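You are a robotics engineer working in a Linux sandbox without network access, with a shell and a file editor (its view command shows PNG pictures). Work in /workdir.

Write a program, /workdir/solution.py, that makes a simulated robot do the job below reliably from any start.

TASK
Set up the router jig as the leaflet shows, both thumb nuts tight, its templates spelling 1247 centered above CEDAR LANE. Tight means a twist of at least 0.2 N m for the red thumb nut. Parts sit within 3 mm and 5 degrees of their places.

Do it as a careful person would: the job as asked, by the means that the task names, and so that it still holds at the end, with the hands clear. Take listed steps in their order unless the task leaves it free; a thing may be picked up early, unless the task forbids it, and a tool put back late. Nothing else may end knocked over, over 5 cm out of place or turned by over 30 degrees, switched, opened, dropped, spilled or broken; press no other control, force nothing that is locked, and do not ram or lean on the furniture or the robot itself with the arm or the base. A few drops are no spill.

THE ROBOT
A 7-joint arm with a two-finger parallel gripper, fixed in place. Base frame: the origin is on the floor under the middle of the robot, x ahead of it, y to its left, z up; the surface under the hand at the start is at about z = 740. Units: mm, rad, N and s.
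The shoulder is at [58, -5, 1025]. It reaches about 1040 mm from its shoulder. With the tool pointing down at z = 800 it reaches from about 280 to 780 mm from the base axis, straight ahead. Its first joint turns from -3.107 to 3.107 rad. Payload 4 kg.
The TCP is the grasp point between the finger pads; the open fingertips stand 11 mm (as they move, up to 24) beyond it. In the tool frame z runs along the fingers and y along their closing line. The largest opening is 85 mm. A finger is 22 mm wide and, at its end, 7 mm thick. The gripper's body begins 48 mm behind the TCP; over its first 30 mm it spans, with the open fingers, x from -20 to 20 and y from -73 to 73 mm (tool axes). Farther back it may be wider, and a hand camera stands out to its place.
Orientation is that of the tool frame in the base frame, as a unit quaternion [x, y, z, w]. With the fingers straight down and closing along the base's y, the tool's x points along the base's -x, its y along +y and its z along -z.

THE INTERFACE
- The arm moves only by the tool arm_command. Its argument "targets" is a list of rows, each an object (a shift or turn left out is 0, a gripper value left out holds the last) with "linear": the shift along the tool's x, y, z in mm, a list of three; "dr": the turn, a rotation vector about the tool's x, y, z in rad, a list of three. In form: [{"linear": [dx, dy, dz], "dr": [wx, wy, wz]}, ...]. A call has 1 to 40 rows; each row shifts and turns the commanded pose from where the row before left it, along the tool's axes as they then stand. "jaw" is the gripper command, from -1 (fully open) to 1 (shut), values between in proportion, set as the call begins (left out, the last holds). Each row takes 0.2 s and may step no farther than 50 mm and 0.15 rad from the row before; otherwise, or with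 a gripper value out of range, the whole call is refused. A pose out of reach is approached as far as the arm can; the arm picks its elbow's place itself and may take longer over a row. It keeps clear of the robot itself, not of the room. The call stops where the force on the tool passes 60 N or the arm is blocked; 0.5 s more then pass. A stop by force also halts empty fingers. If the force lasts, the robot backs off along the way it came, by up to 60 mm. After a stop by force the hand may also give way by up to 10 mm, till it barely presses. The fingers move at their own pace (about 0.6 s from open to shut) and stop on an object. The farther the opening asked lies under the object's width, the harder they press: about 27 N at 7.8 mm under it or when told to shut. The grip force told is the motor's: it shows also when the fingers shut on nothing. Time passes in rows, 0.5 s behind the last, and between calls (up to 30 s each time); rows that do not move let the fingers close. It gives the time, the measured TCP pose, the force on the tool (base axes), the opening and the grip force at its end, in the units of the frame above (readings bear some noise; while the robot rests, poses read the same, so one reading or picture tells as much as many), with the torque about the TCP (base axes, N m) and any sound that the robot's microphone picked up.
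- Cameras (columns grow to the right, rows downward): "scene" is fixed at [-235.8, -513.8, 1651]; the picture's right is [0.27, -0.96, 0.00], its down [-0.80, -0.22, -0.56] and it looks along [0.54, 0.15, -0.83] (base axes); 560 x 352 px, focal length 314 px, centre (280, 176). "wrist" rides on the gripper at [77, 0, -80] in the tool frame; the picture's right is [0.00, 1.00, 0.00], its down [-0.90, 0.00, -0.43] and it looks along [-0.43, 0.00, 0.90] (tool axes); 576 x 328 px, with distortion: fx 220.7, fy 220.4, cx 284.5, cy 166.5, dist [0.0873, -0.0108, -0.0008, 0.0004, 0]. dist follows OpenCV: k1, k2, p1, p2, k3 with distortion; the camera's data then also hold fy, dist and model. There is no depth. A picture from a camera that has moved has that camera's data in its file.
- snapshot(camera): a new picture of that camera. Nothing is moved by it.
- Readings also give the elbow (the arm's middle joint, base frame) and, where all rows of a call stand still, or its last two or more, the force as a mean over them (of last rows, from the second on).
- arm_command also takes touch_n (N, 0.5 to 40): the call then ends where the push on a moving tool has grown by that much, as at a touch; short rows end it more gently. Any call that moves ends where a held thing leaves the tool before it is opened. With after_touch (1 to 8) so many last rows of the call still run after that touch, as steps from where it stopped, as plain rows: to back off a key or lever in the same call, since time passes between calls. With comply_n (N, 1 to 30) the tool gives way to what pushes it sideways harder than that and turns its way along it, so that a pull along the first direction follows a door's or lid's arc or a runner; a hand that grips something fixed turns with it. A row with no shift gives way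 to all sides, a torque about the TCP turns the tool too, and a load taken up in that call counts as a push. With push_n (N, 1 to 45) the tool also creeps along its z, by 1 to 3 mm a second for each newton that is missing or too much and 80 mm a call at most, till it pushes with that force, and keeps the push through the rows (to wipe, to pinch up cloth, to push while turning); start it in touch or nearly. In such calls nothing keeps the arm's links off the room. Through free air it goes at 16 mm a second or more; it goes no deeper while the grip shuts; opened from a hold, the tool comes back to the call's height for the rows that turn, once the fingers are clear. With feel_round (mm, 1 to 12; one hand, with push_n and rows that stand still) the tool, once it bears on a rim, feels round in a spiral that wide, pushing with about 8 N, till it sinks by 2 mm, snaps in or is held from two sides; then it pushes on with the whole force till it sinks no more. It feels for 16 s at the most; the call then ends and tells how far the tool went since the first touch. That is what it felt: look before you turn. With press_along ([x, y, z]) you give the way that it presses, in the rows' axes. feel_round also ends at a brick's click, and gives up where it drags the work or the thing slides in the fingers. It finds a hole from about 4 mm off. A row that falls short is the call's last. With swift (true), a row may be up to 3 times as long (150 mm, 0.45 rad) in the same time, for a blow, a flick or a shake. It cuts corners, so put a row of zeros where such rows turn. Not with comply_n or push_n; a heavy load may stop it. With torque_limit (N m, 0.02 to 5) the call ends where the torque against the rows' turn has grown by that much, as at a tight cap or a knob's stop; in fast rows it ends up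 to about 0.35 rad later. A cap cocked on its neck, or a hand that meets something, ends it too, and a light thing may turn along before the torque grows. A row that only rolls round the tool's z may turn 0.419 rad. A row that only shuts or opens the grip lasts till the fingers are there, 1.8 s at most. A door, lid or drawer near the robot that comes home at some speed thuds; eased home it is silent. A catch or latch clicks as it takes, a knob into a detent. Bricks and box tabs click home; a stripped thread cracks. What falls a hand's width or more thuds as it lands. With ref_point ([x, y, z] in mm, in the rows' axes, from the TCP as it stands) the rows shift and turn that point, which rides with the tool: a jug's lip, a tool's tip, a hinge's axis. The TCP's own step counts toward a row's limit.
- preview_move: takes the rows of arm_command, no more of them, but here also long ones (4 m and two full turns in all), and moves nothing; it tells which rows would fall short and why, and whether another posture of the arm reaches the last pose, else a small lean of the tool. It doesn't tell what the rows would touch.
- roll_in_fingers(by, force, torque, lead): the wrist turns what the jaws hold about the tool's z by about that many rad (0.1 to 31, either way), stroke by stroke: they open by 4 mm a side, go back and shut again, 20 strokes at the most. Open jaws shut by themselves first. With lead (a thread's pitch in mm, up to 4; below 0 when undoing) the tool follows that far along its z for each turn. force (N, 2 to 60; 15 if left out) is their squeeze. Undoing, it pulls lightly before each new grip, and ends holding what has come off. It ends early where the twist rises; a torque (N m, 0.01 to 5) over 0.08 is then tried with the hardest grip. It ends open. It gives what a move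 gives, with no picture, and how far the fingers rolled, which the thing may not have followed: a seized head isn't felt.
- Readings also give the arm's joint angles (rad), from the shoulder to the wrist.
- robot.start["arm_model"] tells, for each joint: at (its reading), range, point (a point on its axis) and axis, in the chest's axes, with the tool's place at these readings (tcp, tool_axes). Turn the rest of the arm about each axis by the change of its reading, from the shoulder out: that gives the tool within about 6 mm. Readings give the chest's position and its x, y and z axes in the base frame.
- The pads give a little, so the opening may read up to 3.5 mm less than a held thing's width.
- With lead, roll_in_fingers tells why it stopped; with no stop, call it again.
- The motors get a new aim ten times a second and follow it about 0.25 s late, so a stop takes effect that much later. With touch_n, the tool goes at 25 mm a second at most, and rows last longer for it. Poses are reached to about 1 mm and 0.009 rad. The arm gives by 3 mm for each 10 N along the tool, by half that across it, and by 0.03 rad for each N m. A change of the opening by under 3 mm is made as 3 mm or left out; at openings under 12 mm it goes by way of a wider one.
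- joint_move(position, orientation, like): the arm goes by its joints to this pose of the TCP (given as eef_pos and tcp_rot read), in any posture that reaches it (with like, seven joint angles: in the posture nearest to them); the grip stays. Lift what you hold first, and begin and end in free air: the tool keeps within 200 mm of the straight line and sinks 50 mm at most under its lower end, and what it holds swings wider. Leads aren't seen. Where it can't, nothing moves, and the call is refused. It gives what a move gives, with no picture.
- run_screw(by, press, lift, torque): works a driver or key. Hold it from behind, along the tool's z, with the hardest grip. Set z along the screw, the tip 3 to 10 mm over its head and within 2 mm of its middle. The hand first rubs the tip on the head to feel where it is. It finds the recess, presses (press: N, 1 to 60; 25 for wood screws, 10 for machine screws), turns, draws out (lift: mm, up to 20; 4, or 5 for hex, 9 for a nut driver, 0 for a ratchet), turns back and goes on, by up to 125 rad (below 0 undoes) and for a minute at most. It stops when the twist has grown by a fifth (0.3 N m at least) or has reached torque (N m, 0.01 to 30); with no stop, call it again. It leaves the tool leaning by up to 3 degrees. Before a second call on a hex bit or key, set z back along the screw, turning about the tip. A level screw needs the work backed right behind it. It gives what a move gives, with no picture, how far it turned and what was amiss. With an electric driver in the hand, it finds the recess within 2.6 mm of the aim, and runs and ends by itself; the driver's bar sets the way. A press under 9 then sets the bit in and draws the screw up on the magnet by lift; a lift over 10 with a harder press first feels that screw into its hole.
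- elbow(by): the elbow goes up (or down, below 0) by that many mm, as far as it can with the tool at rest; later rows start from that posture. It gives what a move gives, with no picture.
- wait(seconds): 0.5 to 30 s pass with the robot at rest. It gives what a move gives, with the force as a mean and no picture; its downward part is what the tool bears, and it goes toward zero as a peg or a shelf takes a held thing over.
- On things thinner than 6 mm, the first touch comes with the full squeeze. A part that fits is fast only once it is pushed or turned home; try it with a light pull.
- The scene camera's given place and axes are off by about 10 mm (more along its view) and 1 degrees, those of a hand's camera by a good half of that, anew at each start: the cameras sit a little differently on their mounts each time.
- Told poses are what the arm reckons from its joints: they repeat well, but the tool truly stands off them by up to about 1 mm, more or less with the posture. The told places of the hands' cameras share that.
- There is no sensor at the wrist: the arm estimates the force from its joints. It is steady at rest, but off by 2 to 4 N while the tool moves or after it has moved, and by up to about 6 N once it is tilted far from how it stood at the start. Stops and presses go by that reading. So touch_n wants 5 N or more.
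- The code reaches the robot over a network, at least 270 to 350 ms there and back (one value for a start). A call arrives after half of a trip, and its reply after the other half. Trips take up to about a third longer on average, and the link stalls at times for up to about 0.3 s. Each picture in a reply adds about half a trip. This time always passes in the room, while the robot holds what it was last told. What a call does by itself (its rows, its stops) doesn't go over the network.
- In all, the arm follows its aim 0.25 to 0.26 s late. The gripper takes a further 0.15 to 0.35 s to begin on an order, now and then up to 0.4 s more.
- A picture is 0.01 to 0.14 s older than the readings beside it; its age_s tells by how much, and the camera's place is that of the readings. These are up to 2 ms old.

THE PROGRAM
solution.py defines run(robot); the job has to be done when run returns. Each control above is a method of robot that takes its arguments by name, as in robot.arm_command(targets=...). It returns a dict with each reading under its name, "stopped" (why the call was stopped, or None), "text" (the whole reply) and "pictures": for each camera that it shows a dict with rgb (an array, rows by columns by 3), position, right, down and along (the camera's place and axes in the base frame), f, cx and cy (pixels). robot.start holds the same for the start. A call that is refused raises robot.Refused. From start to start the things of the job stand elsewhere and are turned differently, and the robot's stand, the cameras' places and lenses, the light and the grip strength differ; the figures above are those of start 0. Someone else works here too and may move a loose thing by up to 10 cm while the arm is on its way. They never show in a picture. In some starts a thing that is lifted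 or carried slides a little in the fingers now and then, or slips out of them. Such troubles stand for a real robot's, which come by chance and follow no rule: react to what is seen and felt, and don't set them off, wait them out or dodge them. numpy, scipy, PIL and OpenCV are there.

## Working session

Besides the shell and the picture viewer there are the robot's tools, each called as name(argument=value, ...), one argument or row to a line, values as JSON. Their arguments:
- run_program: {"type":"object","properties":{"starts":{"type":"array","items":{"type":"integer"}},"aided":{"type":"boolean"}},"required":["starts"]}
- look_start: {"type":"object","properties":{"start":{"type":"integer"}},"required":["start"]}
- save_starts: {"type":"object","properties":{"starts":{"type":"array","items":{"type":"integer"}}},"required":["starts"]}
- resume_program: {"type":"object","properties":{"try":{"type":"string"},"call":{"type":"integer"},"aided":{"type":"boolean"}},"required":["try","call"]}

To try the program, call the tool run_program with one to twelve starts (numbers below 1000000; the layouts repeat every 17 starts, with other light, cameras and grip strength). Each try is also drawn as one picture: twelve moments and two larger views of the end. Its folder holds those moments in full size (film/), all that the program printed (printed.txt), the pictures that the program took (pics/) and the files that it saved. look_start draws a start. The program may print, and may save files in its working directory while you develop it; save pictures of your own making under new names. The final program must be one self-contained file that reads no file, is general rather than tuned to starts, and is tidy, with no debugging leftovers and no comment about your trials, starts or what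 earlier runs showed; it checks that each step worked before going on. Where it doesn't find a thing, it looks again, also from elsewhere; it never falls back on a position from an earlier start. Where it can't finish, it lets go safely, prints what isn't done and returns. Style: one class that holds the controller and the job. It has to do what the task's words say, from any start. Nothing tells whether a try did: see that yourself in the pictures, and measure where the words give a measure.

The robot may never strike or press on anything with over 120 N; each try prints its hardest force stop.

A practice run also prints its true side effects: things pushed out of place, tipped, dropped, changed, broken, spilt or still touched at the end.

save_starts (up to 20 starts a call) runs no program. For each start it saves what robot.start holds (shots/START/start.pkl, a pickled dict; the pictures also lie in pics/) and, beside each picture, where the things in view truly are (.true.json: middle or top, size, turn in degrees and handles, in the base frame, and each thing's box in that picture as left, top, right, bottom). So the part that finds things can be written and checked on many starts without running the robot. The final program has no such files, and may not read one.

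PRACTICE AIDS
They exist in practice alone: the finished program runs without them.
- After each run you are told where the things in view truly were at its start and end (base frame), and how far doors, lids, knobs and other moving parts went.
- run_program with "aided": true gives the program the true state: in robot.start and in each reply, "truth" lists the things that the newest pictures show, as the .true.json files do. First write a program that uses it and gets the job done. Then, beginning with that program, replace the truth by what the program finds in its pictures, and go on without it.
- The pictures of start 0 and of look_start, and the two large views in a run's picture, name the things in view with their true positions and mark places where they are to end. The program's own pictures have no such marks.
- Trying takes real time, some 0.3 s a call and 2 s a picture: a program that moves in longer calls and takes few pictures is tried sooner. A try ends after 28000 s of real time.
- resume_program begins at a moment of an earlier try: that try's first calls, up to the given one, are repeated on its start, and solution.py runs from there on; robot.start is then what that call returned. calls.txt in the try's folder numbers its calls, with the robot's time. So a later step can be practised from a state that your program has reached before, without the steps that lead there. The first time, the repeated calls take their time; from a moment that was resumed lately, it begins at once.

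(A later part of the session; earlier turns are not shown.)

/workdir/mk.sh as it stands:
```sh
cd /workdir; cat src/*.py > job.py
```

View /workdir/v/a.png

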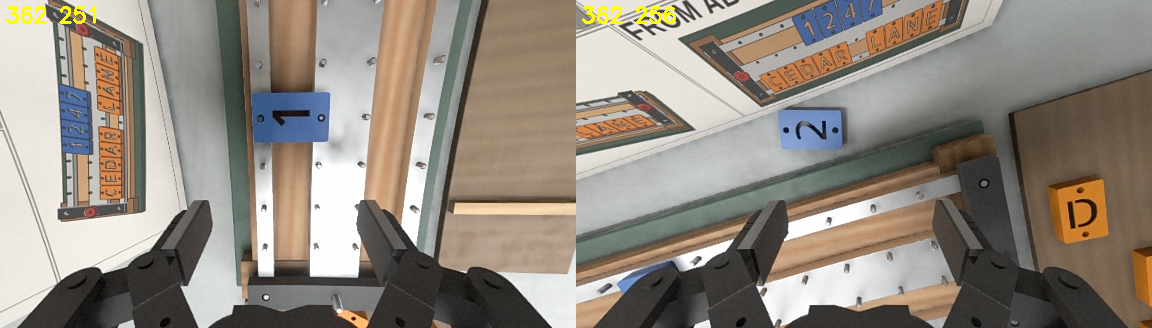

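```bash
cd /workdir; sh mk.sh; wc -l src/*.py; cat src/a_head.py src/b_init.py
```

```text
  400 src/a_head.py
   23 src/b_init.py
  369 src/c_vision.py
  267 src/d_move.py
  366 src/e_job.py
    4 src/z_run.py
 1429 total
"""Set up the router letter jig: rails, clamp bars, thumb nuts, then 1247 above CEDAR LANE.

Poses are 4 x 4 matrices in mm. A part's frame lies in the middle of its top face, with z up and y
along the line on which it is gripped. The jig's frame lies in the middle of the bed, level with the
tops of its end blocks, with x along the writing and y toward the leaflet.
"""
from contextlib import suppress
from functools import lru_cache
from itertools import product
from types import SimpleNamespace as Record

import cv2
import numpy as np
from scipy.optimize import least_squares
from scipy.spatial.transform import Rotation

# The words, each with its row (1 is nearer the leaflet) and its first column.
WORDS = (("1247", 1, 3), ("CEDAR", -1, 0), ("LANE", -1, 6))

THICK, RAIL_TOP = 10.0, 11.0  # rails, bars and templates are equally thick
POST_X, POST_Y, STUD_TOP, DOWEL_TOP, BOARD_WIDTH = 205.0, 60.0, 33.0, 20.0, 148.0
PIN_Y, PIN_HEIGHT, COLUMNS = 17.0, 7.0, 36.0 * (np.arange(10) - 4.5)
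NUT_RADIUS, NUT_HEIGHT, THREAD_PITCH, THREAD_LENGTH = 12.5, 15.0, 1.0, 6.0
TABLE_Z, JIG_HEIGHT, MAT_HEIGHT = 740.0, 38.0, 8.0
JIG_BASE = ((-230, -95, -JIG_HEIGHT), (230, 95, -20))  # two corners

GRIP_DEPTH = 8.5  # of the fingertips under a part's top
CRUISE = STUD_TOP + 14  # the hand and what it holds travel this high over the jig
HOVER = 40.0  # the hand takes its last look from this far short of a grip
NEAR, FAR = 160.0, 260.0  # heights of the camera for close and for wide views
TOUCH, TIGHT = 6.0, 0.4  # N, N m
SLACK = 2.0  # a part is felt to be seated up to this far over its place
FIRM_DEPTH = 5.0  # a shallower grip only serves to draw a part to a better place
DETOUR = 8.0  # the cost of a grip with which a part can only be set aside
LEANS = (-0.5, 0.95)  # how far the hand can lean just over the bench, camera down and camera up
SPAN = 540.0  # the hand stays this near the middle of the jig: furniture may stand past the mats
WIDE_OPEN = 85.0
LEVEL = (20, 20, 3, .0003, .01, .1)  # how far off the pose of something that lies level may be


def shape(size, tint, faces=((0, 0),), thick=THICK, holes=(), bore=0.0, pegs=(), peg_tint=(-.5, -.5, -.5)):
    """A kind of thing: level faces of that size, with holes, and round pegs (x, y, foot, top, radius, rounding).

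    A tint is a mix of R, G, B in which a face or peg stands out from what lies behind it.
    """
    return Record(size=size, tint=np.reshape(tint, (-1, 3)).astype(float), faces=faces, thick=thick, holes=holes,
                  bore=bore, pegs=np.reshape(pegs, (-1, 6)).astype(float), peg_tint=peg_tint)


SHAPES = {
    "bed": shape((452, 170), (1, 0, -1), thick=JIG_HEIGHT, peg_tint=(-1, 0, 1),
                 pegs=[(x, y, 10, DOWEL_TOP if y else STUD_TOP, 3, 1)
                       for x in (-POST_X, POST_X) for y in (-POST_Y, 0, POST_Y)]),
    "wide rail": shape((440, 43), (-.4, 0, 1), holes=[(-POST_X, 0), (POST_X, 0)], bore=3.5,
                       pegs=[(x, y, 0, PIN_HEIGHT, 2, 2) for x in COLUMNS for y in (-PIN_Y, PIN_Y)]),
    "narrow rail": shape((440, 14), (-.4, 0, 1), holes=[(-POST_X, 0), (POST_X, 0)], bore=3.5,
                         pegs=[(x, 0, 0, PIN_HEIGHT, 2, 2) for x in COLUMNS]),
    "clamp bar": shape((150, 24), [(-1.5, 0, 1.5), (-.25, -.25, -.25), (.15, .15, .15)],
                       holes=[(-POST_Y, 0), (0, 0), (POST_Y, 0)], bore=3.3),
    "thumb nut": shape((2 * NUT_RADIUS,) * 2, (0, 0, 0), faces=(), thick=NUT_HEIGHT, holes=[(0, 0)], bore=3,
                       pegs=[(0, 0, -9.5, 0, NUT_RADIUS, 1), (0, 0, -NUT_HEIGHT, -9.5, 7.5, 0)], peg_tint=(1, -1, 0)),
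    "digit": shape((34, 54), (-1, 0, 1), holes=[(0, -21.5), (0, 21.5)], bore=2.5),
    "letter": shape((34, 54), (1, 0, -1), holes=[(0, -21.5), (0, 21.5)], bore=2.5),
}
RAILS, TEMPLATES = ("wide rail", "narrow rail"), ("digit", "letter")
STOCK = {"wide rail": 1, "narrow rail": 2, "clamp bar": 2, "thumb nut": 2}
RIM, HOLE, PEG = range(3)  # the sorts of edge

# The strokes cut into the templates, as runs of x, y in mm.
GLYPHS = {
    "1": [(3.5, 13, 3.5, -13), (2.5, 12, -3, 6.5)],
    "2": [(-6.5, 10.5, -3, 12, 2, 12, 5.5, 9.5, 6.2, 5, 4, 0, -6.5, -11.7, 6.5, -11.7)],
    "4": [(4.5, 13, 4.5, -13), (-1, 7.5, -7.8, -5.3, -1, -5.5), (5, -5.5, 7.8, -5.5)],
    "5": [(5, 12, -5, 12, -6.2, 0), (-1.5, 2, 2, 1.5, 5.5, -1.5, 6.2, -6, 4, -10.5, -1, -12, -6.3, -10.3)],
    "7": [(-6.5, 12, 6, 12, -3.5, -13)],
    "A": [(-9.2, -13, 0, 12.5, 9.2, -13), (-1.2, -6.2, 1.2, -6.2)],
    "C": [(-.7, 11.7, -3, 10.5, -6, 6, -7, 0, -6, -6, -3, -10.5, -.7, -11.7), (4.2, 11.5, 6.5, 10.3),
          (4.2, -11.5, 6.5, -10.3)],
    "D": [(-8.7, 13, -8.7, -13), (-3, 12, 2, 11.5, 6.5, 8, 8.8, 2, 8.8, -2, 6.5, -8, 2, -11.5, -3, -12)],
    "E": [(-6.2, 13, -6.2, -13), (-.5, 12, 6, 12), (-.5, 0, 5, 0), (-.5, -12, 6, -12)],
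    "L": [(-6.2, 13, -6.2, -11.7, 6.5, -11.7)],
    "M": [(-9.5, -13, -9.5, 13), (-8, 12, -2.3, -6.5), (2.3, -6.5, 8, 12), (9.5, 13, 9.5, -13)],
    "N": [(-7.5, 13, -7.5, -13), (-1.9, 5.5, 6.5, -12), (7.5, 13, 7.5, -13)],
    "R": [(-7, 13, -7, -13), (-1.2, 12, 2, 11.5, 5.3, 8.5, 5.8, 4, 3.5, -.5, -1.2, -2), (0, -2, 6.5, -13)],
}


class Failed(Exception):
    """A step that did not work."""


# ---------------------------------------------------------------------------------------- geometry

def frame(position=(0, 0, 0), turn=(0, 0, 0)):
    """A pose from a position and a rotation vector or matrix."""
    pose = np.eye(4)
    turn = np.array(turn, float)
    pose[:3, :3] = turn if turn.ndim == 2 else cv2.Rodrigues(turn)[0]
    pose[:3, 3] = position
    return pose


def flat(x=0.0, y=0.0, z=0.0, yaw=0.0):
    return frame((x, y, z), (0, 0, yaw))


def inverse(pose):
    return frame(-pose[:3, 3] @ pose[:3, :3], pose[:3, :3].T)


def carry(pose, points):
    return np.asarray(points, float) @ pose[:3, :3].T + pose[:3, 3]


def turn_of(pose):
    return Rotation.from_matrix(pose[:3, :3]).as_rotvec()


def nudged(pose, shift=(0, 0, 0), turn=(0, 0, 0)):
    """The pose shifted along, and turned in place about, the base's axes."""
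    return frame(pose[:3, 3] + shift, frame(turn=turn)[:3, :3] @ pose[:3, :3])


def yaw_of(pose):
    return np.arctan2(pose[1, 0], pose[0, 0])


def gap(pose, other):
    return norm(pose[:3, 3] - other[:3, 3])


def wrap(angle):
    return (angle + np.pi) % (2 * np.pi) - np.pi


def norm(vectors):
    return np.linalg.norm(vectors, axis=-1)


def squared_up(axes):
    """The rotation nearest to three rounded axes."""
    u, _, vt = np.linalg.svd(np.array(axes, float).T)
    return u @ vt


def grid(xs, ys, z=0.0):
    x, y = np.meshgrid(xs, ys)
    return np.stack([x, y, np.full_like(x, z, dtype=float)], -1)


def ring(centre, radius, count):
    """Points on a level circle, and their outward normals."""
    angles = np.arange(count) * 2 * np.pi / count
    normals = np.stack([np.cos(angles), np.sin(angles), 0 * angles], -1)
    return np.array([*centre, 0.0]) + radius * normals, normals


def between(start, end, pace=20.0):
    """Poses on the straight way to the end, a row apart."""
    shift, turn = end[:3, 3] - start[:3, 3], turn_of(end @ inverse(start))
    count = int(max(norm(shift) / pace, norm(turn) / 0.14)) + 1
    return [nudged(start, part * shift, part * turn) for part in np.arange(1, count + 1) / count]


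def route(*corners):
    """Rows from corner to corner, with a row of rest at each; legs too short to matter are left out."""
    rows = []
    for corner in corners[1:]:
        start = rows[-1] if rows else corners[0]
        if gap(start, corner) > 2:
            rows += between(start, corner) + [corner]
    return rows


def skin(box, spacing):
    """Points on the faces of a box that is given by two corners."""
    axes = [np.linspace(low, high, int((high - low) / spacing) + 2) for low, high in zip(*box)]
    points = np.stack(np.meshgrid(*axes), -1).reshape(-1, 3)
    return points[np.any((points == box[0]) | (points == box[1]), 1)]


# ------------------------------------------------------------------------------------------ shapes

def face_edges(kind):
    """The level edges of a thing, clear of its corners: rows of point, outward normal and sort."""
    form, rows = SHAPES[kind], []
    for middle in form.faces:
        for axis, side in product((0, 1), (-1, 1)):
            reach, normal = form.size[1 - axis] / 2 - 3, side * np.eye(3)[axis]
            places = np.linspace(-reach, reach, int(4 * reach ** 0.6))
            if kind == "bed" and axis == 1:  # between the end blocks lies the narrower work board
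                rows += [[x, side * BOARD_WIDTH / 2, 0, *normal, RIM] for x in np.linspace(-178, 178, 90)]
                places = np.add.outer((-POST_X, POST_X), np.linspace(-16, 16, 20)).ravel()
            rows += [[*((*middle, 0) + normal * form.size[axis] / 2 + place * np.eye(3)[1 - axis]), *normal, RIM]
                     for place in places]
    for middle in form.holes:
        rows += [[*point, *-normal, HOLE] for point, normal in zip(*ring(middle, form.bore, 16))]
    return np.array(rows)


def peg_outline(peg, eye):
    """The outline of a round peg as seen from the eye: rows of point, outward normal and sort."""
    x, y, foot, top, radius, rounding = peg
    points, normals = ring((x, y), radius, int(4 + 4 * radius))
    facing, rows = np.sum((eye - points) * normals, 1), []
    for z, up, bevel in ((top, 1, rounding), (foot, -1, 0)):
        outward = normals * abs(eye[2] - z) + np.outer(np.abs(facing), (0, 0, up))
        outward /= norm(outward)[:, None]
        rim = points + (0, 0, z) + bevel * (outward - normals - (0, 0, up))
        rows += list(np.c_[rim, outward, np.full(len(rim), PEG)][(facing > 0) != ((eye[2] - z) * up > 0)])
    away = np.array([x - eye[0], y - eye[1]])
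    if norm(away) > 2 * radius:
        for side, z in product((-1, 1), np.linspace(foot, top - rounding, 5)[1:-1]):
            angle = np.arctan2(away[1], away[0]) + side * np.arccos(-radius / norm(away))
            cos, sin = np.cos(angle), np.sin(angle)
            rows.append([x + radius * cos, y + radius * sin, z, cos, sin, 0, PEG])
    return np.reshape(rows, (-1, 7))


def edges_in_view(kind, eye):
    """The edges of a thing that show well from the eye: rows of point, outward normal and sort."""
    def steep(edges, slant):
        return edges[norm(edges[:, :3] - eye) < slant * eye[2]]

    pegs = SHAPES[kind].pegs
    outlines = [peg_outline(peg, eye) for peg in pegs]
    if kind != "thumb nut":
        edges = steep(np.vstack([EDGES[kind], *outlines]), 1.7)
        if kind == "clamp bar":  # its walls look like its top, so the foot of a wall in view stands in for the rim
            edges[(edges[:, 6] == RIM) & (np.sum((eye - edges[:, :3]) * edges[:, 3:6], 1) > 0), 2] = -THICK
        return edges
    rows = [steep(EDGES[kind], 3), steep(EDGES[kind] - NUT_HEIGHT * np.eye(7)[2], -3)]
    for outline, (_, _, foot, top, radius, _) in zip(outlines, pegs[::-1]):  # knob and collar hide each other
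        rays = outline[:, :3] + np.arange(-30, 30)[:, None, None] * (outline[:, :3] - eye) / norm(eye)
        hidden = (norm(rays[..., :2]) < radius + 1) & (rays[..., 2] > foot - 0.5) & (rays[..., 2] < top + 0.5)
        rows.append(outline[~hidden.any(0)])
    return np.vstack(rows)


def solid_boxes(kind):
    """Boxes, as two corners each, that hold a thing's body and then its pegs."""
    form = SHAPES[kind]
    x, y = np.divide(form.size, 2)
    return np.array([((-x, -y, -form.thick), (x, y, 0))] + [JIG_BASE] * (kind == "bed")
                    + [((x - r, y - r, min(foot, 0)), (x + r, y + r, top)) for x, y, foot, top, r, _ in form.pegs])


def has_colour(kind, colours):
    """Which of the colours may be those of such a part."""
    red, green, blue = np.moveaxis(colours, -1, 0)
    if kind == "thumb nut":
        return (red > 1.1 * green + 20) & (np.abs(green - blue) < 0.2 * (red - green))
    if kind in TEMPLATES:
        warmth = (red - blue) / (colours.max(-1) + 1)
        return warmth < -0.15 if kind == "digit" else warmth > 0.3
    return np.ptp(colours, axis=-1) < 0.25 * (colours.max(-1) + 10)


def holes_of(part):
    return carry(part.pose, [(*hole, 0) for hole in SHAPES[part.kind].holes])


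def corners_of(part):
    return carry(part.pose, list(product(*BOXES[part.kind][0].T)))


def levelled(kind, pose):
    """The pose without any slope of under 3 mm across the part, and along which of x and y that leaves it level."""
    if kind == "thumb nut":
        pose = pose @ flat(yaw=np.arctan2(-pose[2, 1], -pose[2, 0]))
    level = (np.abs(pose[2, :2]) * SHAPES[kind].size < 3) & (abs(pose[2, 2]) > 0.8)
    x, y = pose[2, :2] * level * np.sign(pose[2, 2])
    return pose @ frame(turn=(-y, x, 0)), level


def between_pads(grip, kind, share=1.0):
    """A part's pose in the tool frame, brought by that share to where the two pads centre and square it."""
    side = grip[:3, np.abs(grip[1, :2]).argmax()]
    turn = np.cross(side, (0, np.sign(side[1]), 0))
    if kind == "thumb nut":
        turn = grip[1, 2] * np.cross((0, 1, 0), grip[:3, 2])
    return nudged(grip, (0, -share * grip[1, 3], 0), share * turn)


def uprighted(grip):
    """A part's pose in the tool frame, turned as far as it would be left tipped when the hand sets it down."""
    lean = np.arctan2(grip[0, 2], -grip[2, 2])
    return nudged(grip, turn=(0, lean - np.clip(lean, *LEANS), 0))


def glyph_face(strokes):
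    """A template's face, 1 where it is solid, at 2 pixels a mm over x -14 .. 14 and y -25 .. 25."""
    face = np.full((408, 232), 255, np.uint8)
    for stroke in strokes:
        run = np.round(np.reshape(stroke, (-1, 2)) * 8 + (115.5, 203.5)).astype(np.int32)
        cv2.polylines(face, [run], False, 0, 28)
    face[:97] = face[311:] = 255
    for row in (32, 376):
        cv2.circle(face, (116, row), 20, 0, -1)
    return cv2.GaussianBlur(face.astype(np.float32) / 255, (0, 0), 5)[4::4, 4::4]


def fingertip(opening):
    """How far the fingertips stand beyond the TCP."""
    return float(np.interp(opening, (0, 20, 30, 42, 55, 64, 75, 85), (24, 24, 23.5, 22.3, 20, 18, 14.8, 11)))


def hand_boxes(opening):
    """Boxes in the tool frame, as two corners each, that hold the two fingers, then their links and the palm."""
    half, tip = opening / 2, fingertip(opening)
    boxes = [((-11.3, side * (half - .3), tip - 40), (11.3, side * (half + 7.3), tip + .3)) for side in (-1, 1)]
    for side in (-1, 1):
        boxes += [((-14, side * (half + 6), tip - 45), (14, side * (half + 16), tip - 20)),
                  ((-20, side * (half + 2), -70), (20, side * (half / 2 + 58), tip - 38))]
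    return np.sort(np.array(boxes + [((-20, -45, -80), (20, 45, -48))], float), axis=1)


@lru_cache(maxsize=None)
def hand_points(opening):
    """Points on the hand, its camera and the wrist, in the tool frame."""
    boxes = hand_boxes(opening)
    behind = np.array([((40, -48, -115), (102, 48, -68)), ((-48, -48, -300), (48, 48, -80))], float)
    return np.vstack([skin(box, spacing) for some, spacing in ((boxes[:2], 3), (boxes[2:], 9), (behind, 25))
                      for box in some])


def like_turns(kind):
    """The turns about z that leave a part looking the same."""
    return (0.0,) if kind in TEMPLATES else ANY_TURN if kind == "thumb nut" else (0.0, np.pi)


def tipped_grips(part):
    """The ways to grip a part that has tipped over, so as to turn it upright."""
    width, ways = SHAPES[part.kind].size[1], []
    middle, up = carry(part.pose, (0, 0, -THICK / 2)), part.pose[:3, 2]
    floor = middle[2] - THICK / 2 * abs(up[2]) - SHAPES[part.kind].size[0] / 2 * norm(up[:2])
    for turn, lean in product(ANY_TURN + np.arctan2(up[1], up[0]), np.linspace(*LEANS, 15)):
        tool = flat(*middle, turn) @ FINGERS_DOWN @ frame(turn=(0, lean, 0)) @ frame((0, 0, 3 - fingertip(width)))
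        lowest = middle[2] - 3 * np.cos(lean) - 11.3 * np.sin(abs(lean))
        hold = inverse(part.pose) @ nudged(tool, (0, 0, max(0.0, floor + 1.2 - lowest)))
        left = norm(turn_of(hold @ uprighted(inverse(hold))))
        if abs(hold[2, 1]) < 0.2:
            ways.append(Record(hold=hold, width=width, opening=width + 10, depth=GRIP_DEPTH, aside=True,
                               cost=20 * left + 4 * abs(lean)))
    return ways


def pin_grips():
    """The ways to lift a narrow rail by its two middle pins, where there is no room beside it."""
    width, depth = COLUMNS[5] - COLUMNS[4] + 4, PIN_HEIGHT - 1.2
    hand = FINGERS_DOWN @ frame((0, 0, -fingertip(width)))
    return [Record(hold=flat(0, shift, PIN_HEIGHT - depth, turn) @ hand, width=width, opening=width + 8, depth=depth,
                   aside=True, cost=DETOUR + 0.2 * abs(shift)) for shift in (0, 6, -6) for turn in ANY_TURN[3::6]]


def grip_on(part, choice):
    """A choice of grip worked out: the tool's pose on the part, as deep as what the part lies on allows."""
    form = SHAPES[part.kind]
    width = form.size[not choice.across]
    opening = round(width * np.cos(choice.roll) + THICK * np.sin(abs(choice.roll))) + 2 * choice.play
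    axes = flat(z=-THICK / 2, yaw=choice.turn) @ frame((choice.shift, 0, 0), (choice.roll, 0, 0))
    hand = FINGERS_DOWN @ frame(turn=(0, choice.lean, 0)) @ frame((0, 0, -fingertip(width)))
    tips = np.array([carry(axes @ hand, list(product((-11.3, 11.3), (side * width / 2, side * (opening / 2 + 7.3)),
                                                     [fingertip(width)]))) for side in (-1, 1)])
    under = np.clip(tips, *BOXES[part.kind][0]) * (1, 1, 0) - (0, 0, form.thick)
    depth = -tips[:, ::2, 2].min(1).max()
    lift = max(depth - GRIP_DEPTH, 1.2 + ((under - tips) @ part.pose[2, :3]).max())
    return Record(hold=axes @ flat(z=lift) @ hand, width=width, opening=opening, depth=depth - lift,
                  aside=choice.across or depth - lift < FIRM_DEPTH,
                  cost=choice.cost + DETOUR * (depth - lift < FIRM_DEPTH))


def grip_choices(kind):
    """The ways to grip a part that lies right side up.

    The hand turns about the part's z, leans about its closing line, rolls about its own x, shifts along
    the part, and opens by some play on either side. A template may also be gripped across, to set it aside.
    """
    turns = ANY_TURN[::3] if kind in TEMPLATES else like_turns(kind)
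    shifts = (0, 3, -3, 6, -6, 9, -9) if kind in TEMPLATES else (0, 12, -12, 24, -24) if kind == "clamp bar" else (0,)
    rolls = (0, .04, -.04, .08, -.08) if kind in TEMPLATES else np.arange(-6, 7) * 0.05
    choices = [Record(turn=turn, lean=lean, roll=roll, shift=shift, play=play,
                      across=kind in TEMPLATES and abs(np.sin(turn)) > 0.5)
               for turn, lean, roll, shift, play in product(turns, (0, .2, -.2, .35, .5, .65), rolls, shifts, (4, 2))]
    for choice in choices:
        choice.cost = (8 * abs(choice.lean) + 15 * abs(choice.roll) + 0.2 * abs(choice.shift) + 0.7 * (4 - choice.play)
                       + DETOUR * choice.across)
    return choices


HALF_TURN, ANY_TURN = flat(yaw=np.pi), np.arange(12) * np.pi / 6
ROLLS = [frame(turn=(roll, 0, 0)) for roll in (0, -.15, .15, -.3, .3)]
GRIPS = {kind: grip_choices(kind) for kind in SHAPES}
EDGES = {kind: face_edges(kind) for kind in SHAPES}
BOXES = {kind: solid_boxes(kind) for kind in SHAPES}
FACES = {sign: glyph_face(strokes) for sign, strokes in GLYPHS.items()}
FACE_POINTS = grid(np.arange(-28, 29) / 2, np.arange(-50, 51) / 2)
FINGERS_DOWN = frame(turn=(np.pi, 0, 0))  # the tool, with the camera on the side of +x


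class RouterJigJob:
    """Looks, moves and does the job."""

    def __init__(self, robot):
        self.robot = robot
        self.troubles = (Failed, robot.Refused)
        self.state = robot.start
        self.arm = robot.start["arm_model"]
        self.chest = np.array(robot.start["chest position"])
        self.aim = self.tool()  # the commanded pose, from which the next rows start
        wrist = robot.start["pictures"]["wrist"]
        camera = frame(wrist["position"], squared_up([wrist[k] for k in ("right", "down", "along")]))
        self.mount = inverse(frame(self.state["eef_pos"], squared_up(self.arm["tool_axes"]))) @ camera
        self.mount_error = np.eye(4)  # from where the hand camera is told to be to where it is
        self.calibrated = False
        self.balance = np.ones(3, np.float32)  # the gains of red, green and blue
        self.table = TABLE_Z
        self.jig, self.jig_in_doubt = None, False
        self.loose, self.placed = [], []
        self.vacated, self.blocked = [], []  # where parts have lain, and where the fingers got no hold
        self.doubted = None  # the part that a last look has not found
        self.held = None  # the part in the fingers; its grip is its pose in the tool frame
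```

```bash
cd /workdir; cat src/c_vision.py
```

```text
    # ------------------------------------------------------------------------------------ pictures

    def view_of(self, picture, opening=None):
        """A picture with its lens and pose; one from the hand also knows the tool's pose and opening."""
        told = frame(picture["position"], squared_up([picture[k] for k in ("right", "down", "along")]))
        lens = (picture["f"], picture.get("fy", picture["f"]), picture["cx"], picture["cy"])
        image = cv2.GaussianBlur(np.minimum(np.asarray(picture["rgb"], np.float32) * self.balance, 255), (0, 0), 0.5)
        tool = None if opening is None else told @ inverse(self.mount)
        return Record(image=image, lens=lens, dist=picture.get("dist", np.zeros(5)), told=told, tool=tool,
                      opening=opening, stray=np.eye(4))

    def set_balance(self, view):
        """Take the commonest colour in a view, that of the bench, as grey from now on."""
        pixels = cv2.blur(view.image, (5, 5))[::4, ::4].reshape(-1, 3)
        hues = np.log(pixels[(pixels.min(1) > 20) & (pixels.max(1) < 245)])
        hues -= hues.mean(1, keepdims=True)
        cast = np.zeros(3)
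        for scale in np.geomspace(0.2, 0.04, 12):
            cast = np.average(hues, 0, np.exp(-0.5 * (norm(hues - cast) / scale) ** 2))
        balance = self.balance * np.exp(-cast)
        balance = np.float32(balance / balance.min())
        view.image, self.balance = np.minimum(view.image * balance / self.balance, 255), balance
        return view

    def eye(self, view):
        return view.told if view.tool is None else view.told @ self.mount_error @ view.stray

    def project(self, view, points, eye=None):
        local = carry(inverse(self.eye(view) if eye is None else eye), points)
        x, y = np.moveaxis(np.clip(local[..., :2] / np.maximum(local[..., 2:], 1e-3), -1.6, 1.6), -1, 0)
        k1, k2, p1, p2, k3 = view.dist
        fx, fy, cx, cy = view.lens
        r = x * x + y * y
        gain = 1 + r * (k1 + r * (k2 + r * k3))
        return np.stack([fx * (x * gain + 2 * p1 * x * y + p2 * (r + 2 * x * x)) + cx,
                         fy * (y * gain + p1 * (r + 2 * y * y) + 2 * p2 * x * y) + cy], -1)

    def in_sight(self, view, points):
        """Which points lie in the picture and are not hidden by the hand."""
        pixels = self.project(view, points)
        seen = np.all((pixels > 2) & (pixels < np.array(view.image.shape[1::-1]) - 3), -1)
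        if view.tool is not None:
            eye = (self.mount @ self.mount_error)[:3, 3]
            rays = (carry(inverse(view.tool), points) - eye + 1e-9).astype(np.float32)
            slack = 0.0 if self.calibrated else 8.0
            for low, high in hand_boxes(view.opening):
                a, b = (low - slack - eye) / rays, (high + slack - eye) / rays
                enter, leave = np.minimum(a, b).max(-1), np.maximum(a, b).min(-1)
                seen &= (enter > leave) | (enter > 1) | (leave < 0)
        return seen

    @staticmethod
    def sample(view, pixels):
        where = pixels.astype(np.float32).reshape(-1, pixels.shape[-2], 2)
        colours = cv2.remap(view.image, where, None, cv2.INTER_CUBIC, borderMode=cv2.BORDER_REPLICATE)
        return np.maximum(colours, 0).reshape(*pixels.shape[:-1], 3)

    def colours(self, view, points):
        """The colours that the view shows at a grid of points, and which of them are in sight."""
        return self.sample(view, self.project(view, points)), self.in_sight(view, points)

    # ------------------------------------------------------------------------------- fitting edges

    def match_edges(self, kind, pose, view, reach):
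        """Find a thing's edges within reach pixels of where the pose puts them.

        Gives each edge's offset in pixels, how far to trust it, and how a small twist of the thing or of
        the camera would move it.
        """
        def pixel(local):
            return self.project(view, carry(pose, local))

        form, to_eye = SHAPES[kind], inverse(self.eye(view)) @ pose
        edges = edges_in_view(kind, inverse(to_eye)[:3, 3])
        for margin in (-1.5, 1.5):
            edges = edges[self.in_sight(view, carry(pose, edges[:, :3] + margin * edges[:, 3:6]))]
        if not len(edges):
            return np.zeros((0, 15))
        points, normals, sort = edges[:, :3], edges[:, 3:6], edges[:, 6]
        centres = pixel(points)
        slopes = np.stack([pixel(points + 0.01 * axis) - centres for axis in np.eye(3)], -1) / 0.01
        along = np.einsum("nij,nj->ni", slopes, np.cross((0, 0, 1.0), normals))
        along /= np.maximum(norm(along), 1e-9)[:, None]
        across = along[:, ::-1] * (1, -1)
        across *= np.sign(np.einsum("ni,nij,nj->n", across, slopes, normals))[:, None]
        gains = np.einsum("ni,nij->nj", across, slopes)

        # Where the wall below a rim shows, the top stands out by being brighter; a sliver of wall blurs the edge.
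        wall = np.where((sort == RIM) & (points[:, 2] == 0), -gains[:, 2] * form.thick, 0)
        tint = np.select([(sort == PEG)[:, None, None], ((sort == HOLE) | (wall > 3))[:, None, None]],
                         [np.array(form.peg_tint), 0.5], form.tint)
        steps = np.arange(-reach - 1, reach + 1.01, 0.25)
        line = centres[:, None] + across[:, None] * steps[:, None]
        width = np.where(sort == RIM, 1.2, 0.4)[:, None, None] * along[:, None]
        profile = sum(self.sample(view, line + k * width) for k in (-1, 0, 1)) / 3
        fall = np.einsum("nsc,nkc->nsk", profile[:, :-4] - profile[:, 4:], tint).max(-1)
        steps = steps[2:-2]
        peaks = (fall[:, 1:-1] >= fall[:, :-2]) & (fall[:, 1:-1] > fall[:, 2:])
        merit = np.where(peaks, fall[:, 1:-1], 0) * np.exp(-0.5 * (steps[1:-1] / reach) ** 2)
        best, each = merit.argmax(1) + 1, np.arange(len(points))
        before, top, after = (fall[each, best + k] for k in (-1, 0, 1))
        offset = steps[best] + 0.125 * (before - after) / np.minimum(before - 2 * top + after, -1e-6)
        strength = np.where(merit.max(1) > 1.0, top, 0.0)
        trust = strength ** 2 / (strength ** 2 + 36) * np.select([sort == HOLE, wall > 3, wall > 0.4], [20, 2, .2], 5)
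        seen_gains = gains @ to_eye[:3, :3].T
        return np.c_[np.where(strength > 0, offset, 9.0), trust, sort, gains, np.cross(points, gains),
                     -seen_gains, -np.cross(carry(to_eye, points), seen_gains)]

    def fit(self, kind, pose, views, reaches=(5, 3, 2, 1.5), spread=(20, 20, 5, .3, .3, .5)):
        """Fit a thing to its edges in the views; spread is how far each of its six freedoms may be off.

        Each sort of edge may also seem swollen or shrunk. Gives the pose, the share of each sort of edge
        that agrees with it, as a score the share of the outline in the worst view, and the last linear system.
        """
        start, stiffness = pose, 1 / np.square([*spread, .3, .3, .3])
        for reach in reaches:
            matches = [self.match_edges(kind, pose, view, reach) for view in views]
            found = np.vstack(matches)
            if len(found) < 12:
                return Record(pose=pose, shares=np.zeros(3), score=0.0, sure=False, match=0.0)
            offset, trust, sorts = found[:, 0], found[:, 1], found[:, 2:3] == (RIM, HOLE, PEG)
            slopes = np.c_[found[:, 3:9], sorts]
            gone = inverse(start) @ pose
            gone, step = np.r_[gone[:3, 3], turn_of(gone), 0, 0, 0], np.zeros(9)
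            for scale in np.geomspace(reach, max(0.35, reach / 6), 6):
                weight = trust / (1 + ((offset - slopes @ step) / scale) ** 2) ** 2
                system = (slopes.T * weight) @ slopes + np.diag(stiffness)
                step = np.linalg.solve(system, (slopes.T * weight) @ offset - stiffness * gone)
            pose = pose @ frame(step[:3], step[3:6])
        rest = offset - slopes @ step
        agree, outline = np.abs(rest) < 0.7, sorts[:, RIM if SHAPES[kind].faces else PEG]
        sources = np.repeat(np.arange(len(views)), [len(match) for match in matches])
        outlines = [outline & (sources == k) for k in range(len(views))]
        scores = [agree[some].mean() for some in outlines if some.sum() > 9]
        shares, score = agree @ sorts.astype(float) / np.maximum(sorts.sum(0), 1), min(scores, default=0.0)
        return Record(pose=pose, shares=shares, score=score, sure=score > 0.45 or shares[HOLE] > 0.75,
                      match=np.mean(np.exp(-2 * rest ** 2)), rest=rest, weight=weight, slopes=slopes,
                      camera_slopes=found[:, 9:], system=system, sources=sources)

    def fit_nut(self, middle, views):
        """Fit a nut that stands, leans, or lies on its rim or on its head."""
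        lies = [(0, 0), (np.pi, 0), *product((np.pi / 4, np.pi / 2), np.arange(8) * np.pi / 4)]
        fits = [self.fit("thumb nut", flat(*middle, yaw) @ frame(turn=(0, tilt, 0)) @ flat(z=THICK / 2), views,
                         (10, 6, 4, 3, 2, 1.5), (20, 20, 10, .2, .2, .01)) for tilt, yaw in lies]
        return max(fits, key=lambda fitted: fitted.match + 0.05 * fitted.pose[2, 2])

    def measure(self, kind, pose, views):
        """Fit a part that lies by itself; it is taken to lie level unless a slope fits clearly better."""
        reaches, even, margin = (8, 6, 4, 3, 2, 1.5), flat(*pose[:3, 3], yaw_of(pose)), 0.05
        if kind == "thumb nut":
            rough = self.fit_nut(carry(pose, (0, 0, -THICK / 2)), views)
            margin += 0.15 * (pose[2, 3] > self.jig[2, 3] + STUD_TOP)  # a stud in its hole is misleading
        else:
            starts = [(pose, .2)] + [(even @ roll, .0003) for roll in ROLLS]
            rough = max((self.fit(kind, start, views, reaches, (20, 20, 10, free, .2, .3)) for start, free in starts),
                        key=lambda fitted: fitted.match)
        pose, level = levelled(kind, rough.pose)
        sloped = self.fit(kind, pose, views, (2, 1.5), (5, 5, 5, *np.where(level[::-1], .0003, .1), .1))
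        even = self.fit(kind, even, views, reaches, (20, 20, 10, .0003, .0003, .3))
        return sloped if sloped.match > even.match + margin else even

    # ------------------------------------------------------------------------------- finding parts

    def plan_view(self, view, height, pixel=1.0):
        """The level plane at that height as the view shows it: its points, colours and what is in sight."""
        eye = self.eye(view)
        above = eye[2, 3] - height
        middle = eye[:2, 3] + eye[:2, 2] * 0.5 * above
        span = np.arange(-1.25 * above, 1.25 * above, pixel)
        points = grid(middle[0] + span, middle[1] + span, height)
        seen = self.in_sight(view, points[::3, ::3]).astype(np.uint8)
        seen = cv2.erode(np.kron(seen, np.ones((3, 3), np.uint8))[:len(span), :len(span)], np.ones((5, 5)))
        return Record(points=points, image=self.sample(view, self.project(view, points)), seen=seen > 0)

    @staticmethod
    def dark_spots(plan, radius, least=0.15):
        """Round dark spots of about that radius: their places, and the colours around them."""
        smooth = cv2.GaussianBlur(plan.image, (0, 0), 0.8)
        bright = smooth.max(-1) + 6
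        shifts = np.round(ring((0, 0), radius + 1.7, 8)[0][:, :2]).astype(int)
        around = np.sort([np.roll(bright, shift, (0, 1)) for shift in shifts], 0)[1]
        depth = np.where(plan.seen, 1 - cv2.GaussianBlur(bright, (0, 0), radius / 2.5) / around, 0)
        rows, columns = np.nonzero((depth > least) & (depth == cv2.dilate(depth, np.ones((7, 7)))))
        size = len(bright)
        colours = np.median([smooth[(rows + r) % size, (columns + c) % size] for r, c in shifts], 0)
        return plan.points[rows, columns], colours.reshape(-1, 3)

    @staticmethod
    def hole_pairs(spots, kind, slack):
        """The level poses that put a part's two end holes on two of the spots."""
        first, last = np.array(SHAPES[kind].holes, float)[[0, -1]]
        gaps = norm(spots[:, None] - spots[None])
        own = np.arctan2(*(last - first)[::-1])
        return [flat(*(spots[i] + spots[j]) / 2, np.arctan2(*(spots[j] - spots[i])[1::-1]) - own)
                for i, j in np.argwhere(np.triu(np.abs(gaps - norm(last - first)) < slack))]

    def colour_share(self, kind, pose, views):
        """How much of a line along a part's top has the part's colour in the views."""
        reach = SHAPES[kind].size[0] / 2 - 3
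        line = carry(pose, grid(np.linspace(-reach, reach, 40), [16.0 * (kind in TEMPLATES)]))
        right = np.concatenate([has_colour(kind, colours[seen]) for colours, seen in
                                (self.colours(view, line) for view in views)])
        return right.sum() / max(len(right), 1)

    def read_glyph(self, kind, pose, view):
        """The sign on a template: how well it matches, the sign, and the template's upright pose."""
        colours, seen = self.colours(view, carry(pose, FACE_POINTS))
        if seen.mean() < 0.7:
            return 0.0, None, pose
        bright = colours.max(-1)
        face = (bright / (cv2.blur(cv2.dilate(bright, np.ones((13, 13))), (13, 13)) + 1))[seen]
        face = (face - face.mean()) / (face.std() + 1e-6)
        readings = [(float(np.mean(face * (model[seen] - model[seen].mean())) / model[seen].std()), sign, pose @ turn)
                    for sign in GLYPHS if sign.isdigit() == (kind == "digit")
                    for model, turn in ((FACES[sign], np.eye(4)), (FACES[sign][::-1, ::-1], HALF_TURN))]
        return max(readings, key=lambda reading: reading[0])

    def find_templates(self, view, plan):
        spots, colours = self.dark_spots(plan, SHAPES["digit"].bore)
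        found = []
        for kind in TEMPLATES:
            guesses = [self.read_glyph(kind, pose, view)
                       for pose in self.hole_pairs(spots[has_colour(kind, colours)], kind, 8)]
            for (match, _, guess), tilt in product(sorted(guesses, key=lambda guess: -guess[0]), (0, .35, -.35)):
                if match > 0.3 + abs(tilt) / 2 and all(norm(guess[:2, 3] - other.pose[:2, 3]) > 25 for other in found):
                    fitted = self.fit(kind, guess @ frame(turn=(0, tilt, 0)), [view], (4, 4, 3, 2, 1.5),
                                      (20, 20, 12, .3, .3, .5))
                    match, sign, pose = self.read_glyph(kind, fitted.pose, view)
                    if match > 0.75 and fitted.score > 0.4:
                        found.append(Record(kind=kind, sign=sign, pose=pose, score=match, view=view))
        return found

    def find_strips(self, kinds, views, plans):
        """The rails or clamp bars in the views, found by their end holes and tried by their edges."""
        form, spots = SHAPES[kinds[0]], []
        for view, plan in zip(views, plans):
            places, colours = self.dark_spots(plan, form.bore, 0.3)
            spots += [Record(place=place, view=view, off=norm(place - self.eye(view)[:3, 3]))
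                      for place in places[has_colour(kinds[0], colours)]]
        spots = [spot for spot in spots if not any(other.off < spot.off and other.view is not spot.view
                                                   and norm(other.place - spot.place) < 6 for other in spots)]
        found, reach = [], form.holes[-1][0]
        for guess in self.hole_pairs(np.reshape([spot.place for spot in spots], (-1, 3)), kinds[0], reach / 6):
            ends = [min(spots, key=lambda spot: norm(spot.place - end)).view
                    for end in carry(guess, [(-reach, 0, 0), (reach, 0, 0)])]
            ends = ends[:1] if ends[0] is ends[1] else ends
            if self.colour_share(kinds[0], guess, ends) < 0.8:
                continue
            for kind in kinds:
                fitted = self.fit(kind, guess, ends, (5, 4, 3, 2, 1.5), (20, 20, 20, .1, .15, .5))
                if kind == "clamp bar" and fitted.shares[HOLE] > 0.6:
                    fitted = self.measure(kind, fitted.pose, ends)
                least = (.5, .65, .4) if kind in RAILS else (.7, .85, 0)
                if np.all(np.r_[fitted.score, fitted.shares[HOLE:]] >= least):
                    found.append(Record(kind=kind, sign=None, pose=fitted.pose, score=fitted.shares.sum()))
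        return found

    def find_nuts(self, view, plan):
        mask = np.uint8(has_colour("thumb nut", plan.image) & plan.seen)
        _, _, boxes, middles = cv2.connectedComponentsWithStats(cv2.morphologyEx(mask, cv2.MORPH_OPEN, np.ones((5, 5))))
        found = []
        for box, middle in zip(boxes[1:], middles[1:]):
            if 250 < box[4] < 1500:
                fitted = self.fit_nut(plan.points[0, 0] + (*middle, 0), [view])
                if fitted.score > 0.6:
                    found.append(Record(kind="thumb nut", sign=None, pose=fitted.pose, score=fitted.match))
        return found

    def find_parts(self, views, levels):
        """The parts in the views whose tops lie near one of the levels, the best find for each."""
        found, kept = [], []
        for level in levels:
            plans = [self.plan_view(view, level) for view in views]
            if self.count(self.placed, RAILS) < 3:
                found += self.find_strips(RAILS, views, plans)
            for view, plan in zip(views, plans):
                found += self.find_templates(view, plan) + self.find_nuts(view, plan)
                found += self.find_strips(("clamp bar",), [view], [plan])
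        for part in sorted(found, key=lambda part: -part.score):
            if 5 < part.pose[2, 3] - self.table < 90 and not any(self.alike(part, other) for other in kept):
                kept.append(Record(kind=part.kind, sign=part.sign, pose=levelled(part.kind, part.pose)[0]))
        return kept

    @staticmethod
    def alike(part, other):
        """Whether two finds may be of one thing."""
        kin = part.kind == other.kind or {part.kind, other.kind} in (set(RAILS), set(TEMPLATES))
        offset = carry(inverse(other.pose), part.pose[:3, 3])
        return kin and np.all(np.abs(offset) < (*np.divide(SHAPES[other.kind].size, 2) + 2, 30))

    @staticmethod
    def count(parts, kinds):
        return sum(part.kind in kinds for part in parts)

    def find_bed(self, view):
        """The bed's rough pose and how well it matches: a broad board of light wood on a green base."""
        span = np.arange(-1000, 1000, 5.0)
        colours, seen = self.colours(view, grid(span, span, TABLE_Z + JIG_HEIGHT))
        red, green, blue = np.moveaxis(colours * seen[..., None], -1, 0)
        wood = np.clip((red - blue) / np.median(view.image) - 0.2, 0, 0.3) / 0.3 * (green > 0.55 * red)
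        base = np.clip((green - red) / (green + red + 10) - 0.04, 0, 0.06) / 0.06
        near = np.hypot(*np.meshgrid(span, span)) < 850
        best = (-1.0, None)
        for yaw in np.radians(np.arange(0, 180, 3)):
            x, y = np.abs(np.moveaxis(carry(flat(yaw=-yaw), grid(span[148:253], span[148:253])), -1, 0))[:2]
            board, beside = (x < 222) & (y < 70), (x < 240) & (y < 105) & ((x > 228) | (y > 80))
            board, beside = (np.float32(mask / mask.sum()) for mask in (board, beside))
            match = (cv2.filter2D(wood, -1, board - beside) + cv2.filter2D(base, -1, beside)) * near
            row, column = np.unravel_index(match.argmax(), match.shape)
            if match[row, column] > best[0]:
                best = (match[row, column], flat(span[column], span[row], TABLE_Z + JIG_HEIGHT, yaw))
        match, pose = best
        return match, pose if pose[:2, 1] @ pose[:2, 3] > 0 else pose @ HALF_TURN

    # --------------------------------------------------------------------- calibrating the camera

    def calibrate(self, views):
        """Find how the hand camera truly sits, from templates that are seen from several sides."""
        groups = []
        for view in views:
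            for part in self.find_templates(view, self.plan_view(view, self.table + MAT_HEIGHT + THICK)):
                group = next((g for g in groups if g[0].sign == part.sign and gap(g[0].pose, part.pose) < 55), None)
                groups.append([part]) if group is None else group.append(part)
        groups = [group for group in groups if len(group) > 2]
        if len(groups) < 4:
            raise Failed("too few templates are in sight to calibrate the camera")
        in_camera = [[(part.view.told, carry(inverse(self.eye(part.view)), holes_of(part))) for part in group]
                     for group in groups]

        def scatter(error):
            mount_error = frame(error[:3], error[3:] / 200)
            places = [np.array([carry(told @ mount_error, holes) for told, holes in finds]) for finds in in_camera]
            return np.concatenate([(place - np.median(place, 0)).ravel() for place in places] + [error / 30])

        error = least_squares(scatter, np.zeros(6), loss="soft_l1").x
        firsts = [inverse(self.eye(group[0].view)) @ group[0].pose for group in groups]
        self.mount_error, self.calibrated = frame(error[:3], error[3:] / 200), True
        marks = [Record(kind=group[0].kind, pose=self.eye(group[0].view) @ first,
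                        views=[part.view for part in group]) for group, first in zip(groups, firsts)]
        self.refine_mount(marks, (6, 4, 3), (3, 2), (2, 1.5))
        self.table = np.median([mark.pose[2, 3] for mark in marks]) - MAT_HEIGHT - THICK
        return marks

    def refine_mount(self, marks, *rounds):
        """Fit the camera's mount and the marks' poses to all their edges at once.

        Each view may also stray a little by itself, as the arm never stands just where it reckons.
        """
        views = list({id(view): view for mark in marks for view in mark.views}.values())
        stiffness = 1 / np.square([10, 10, 10, .05, .05, .05] + [.2, .2, .2, .0006, .0006, .0006] * len(views))
        for reaches in rounds:
            strays = np.ravel([np.zeros(6)] + [np.r_[view.stray[:3, 3], turn_of(view.stray)] for view in views])
            system, pull = np.diag(stiffness), -stiffness * strays
            fits = [self.fit(mark.kind, mark.pose, mark.views, reaches) for mark in marks]
            for mark, fitted in zip(marks, fits):
                mark.pose = fitted.pose
                if fitted.score > 0.3:
                    shares = np.array([[True] + [view is other for other in views] for view in mark.views])
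                    slopes = (shares[fitted.sources, :, None] * fitted.camera_slopes[:, None]).reshape(-1, len(pull))
                    shared = (slopes.T * fitted.weight) @ fitted.slopes
                    system += (slopes.T * fitted.weight) @ slopes - shared @ np.linalg.solve(fitted.system, shared.T)
                    pull += (slopes.T * fitted.weight) @ fitted.rest
            steps = [frame(step[:3], step[3:]) for step in np.linalg.solve(system, pull).reshape(-1, 6)]
            self.mount_error = self.mount_error @ steps[0]
            for view, step in zip(views, steps[1:]):
                view.stray = view.stray @ step
        if np.median([fitted.shares[HOLE] for fitted in fits]) < 0.75:
            raise Failed("the views do not agree on how the camera sits")
```

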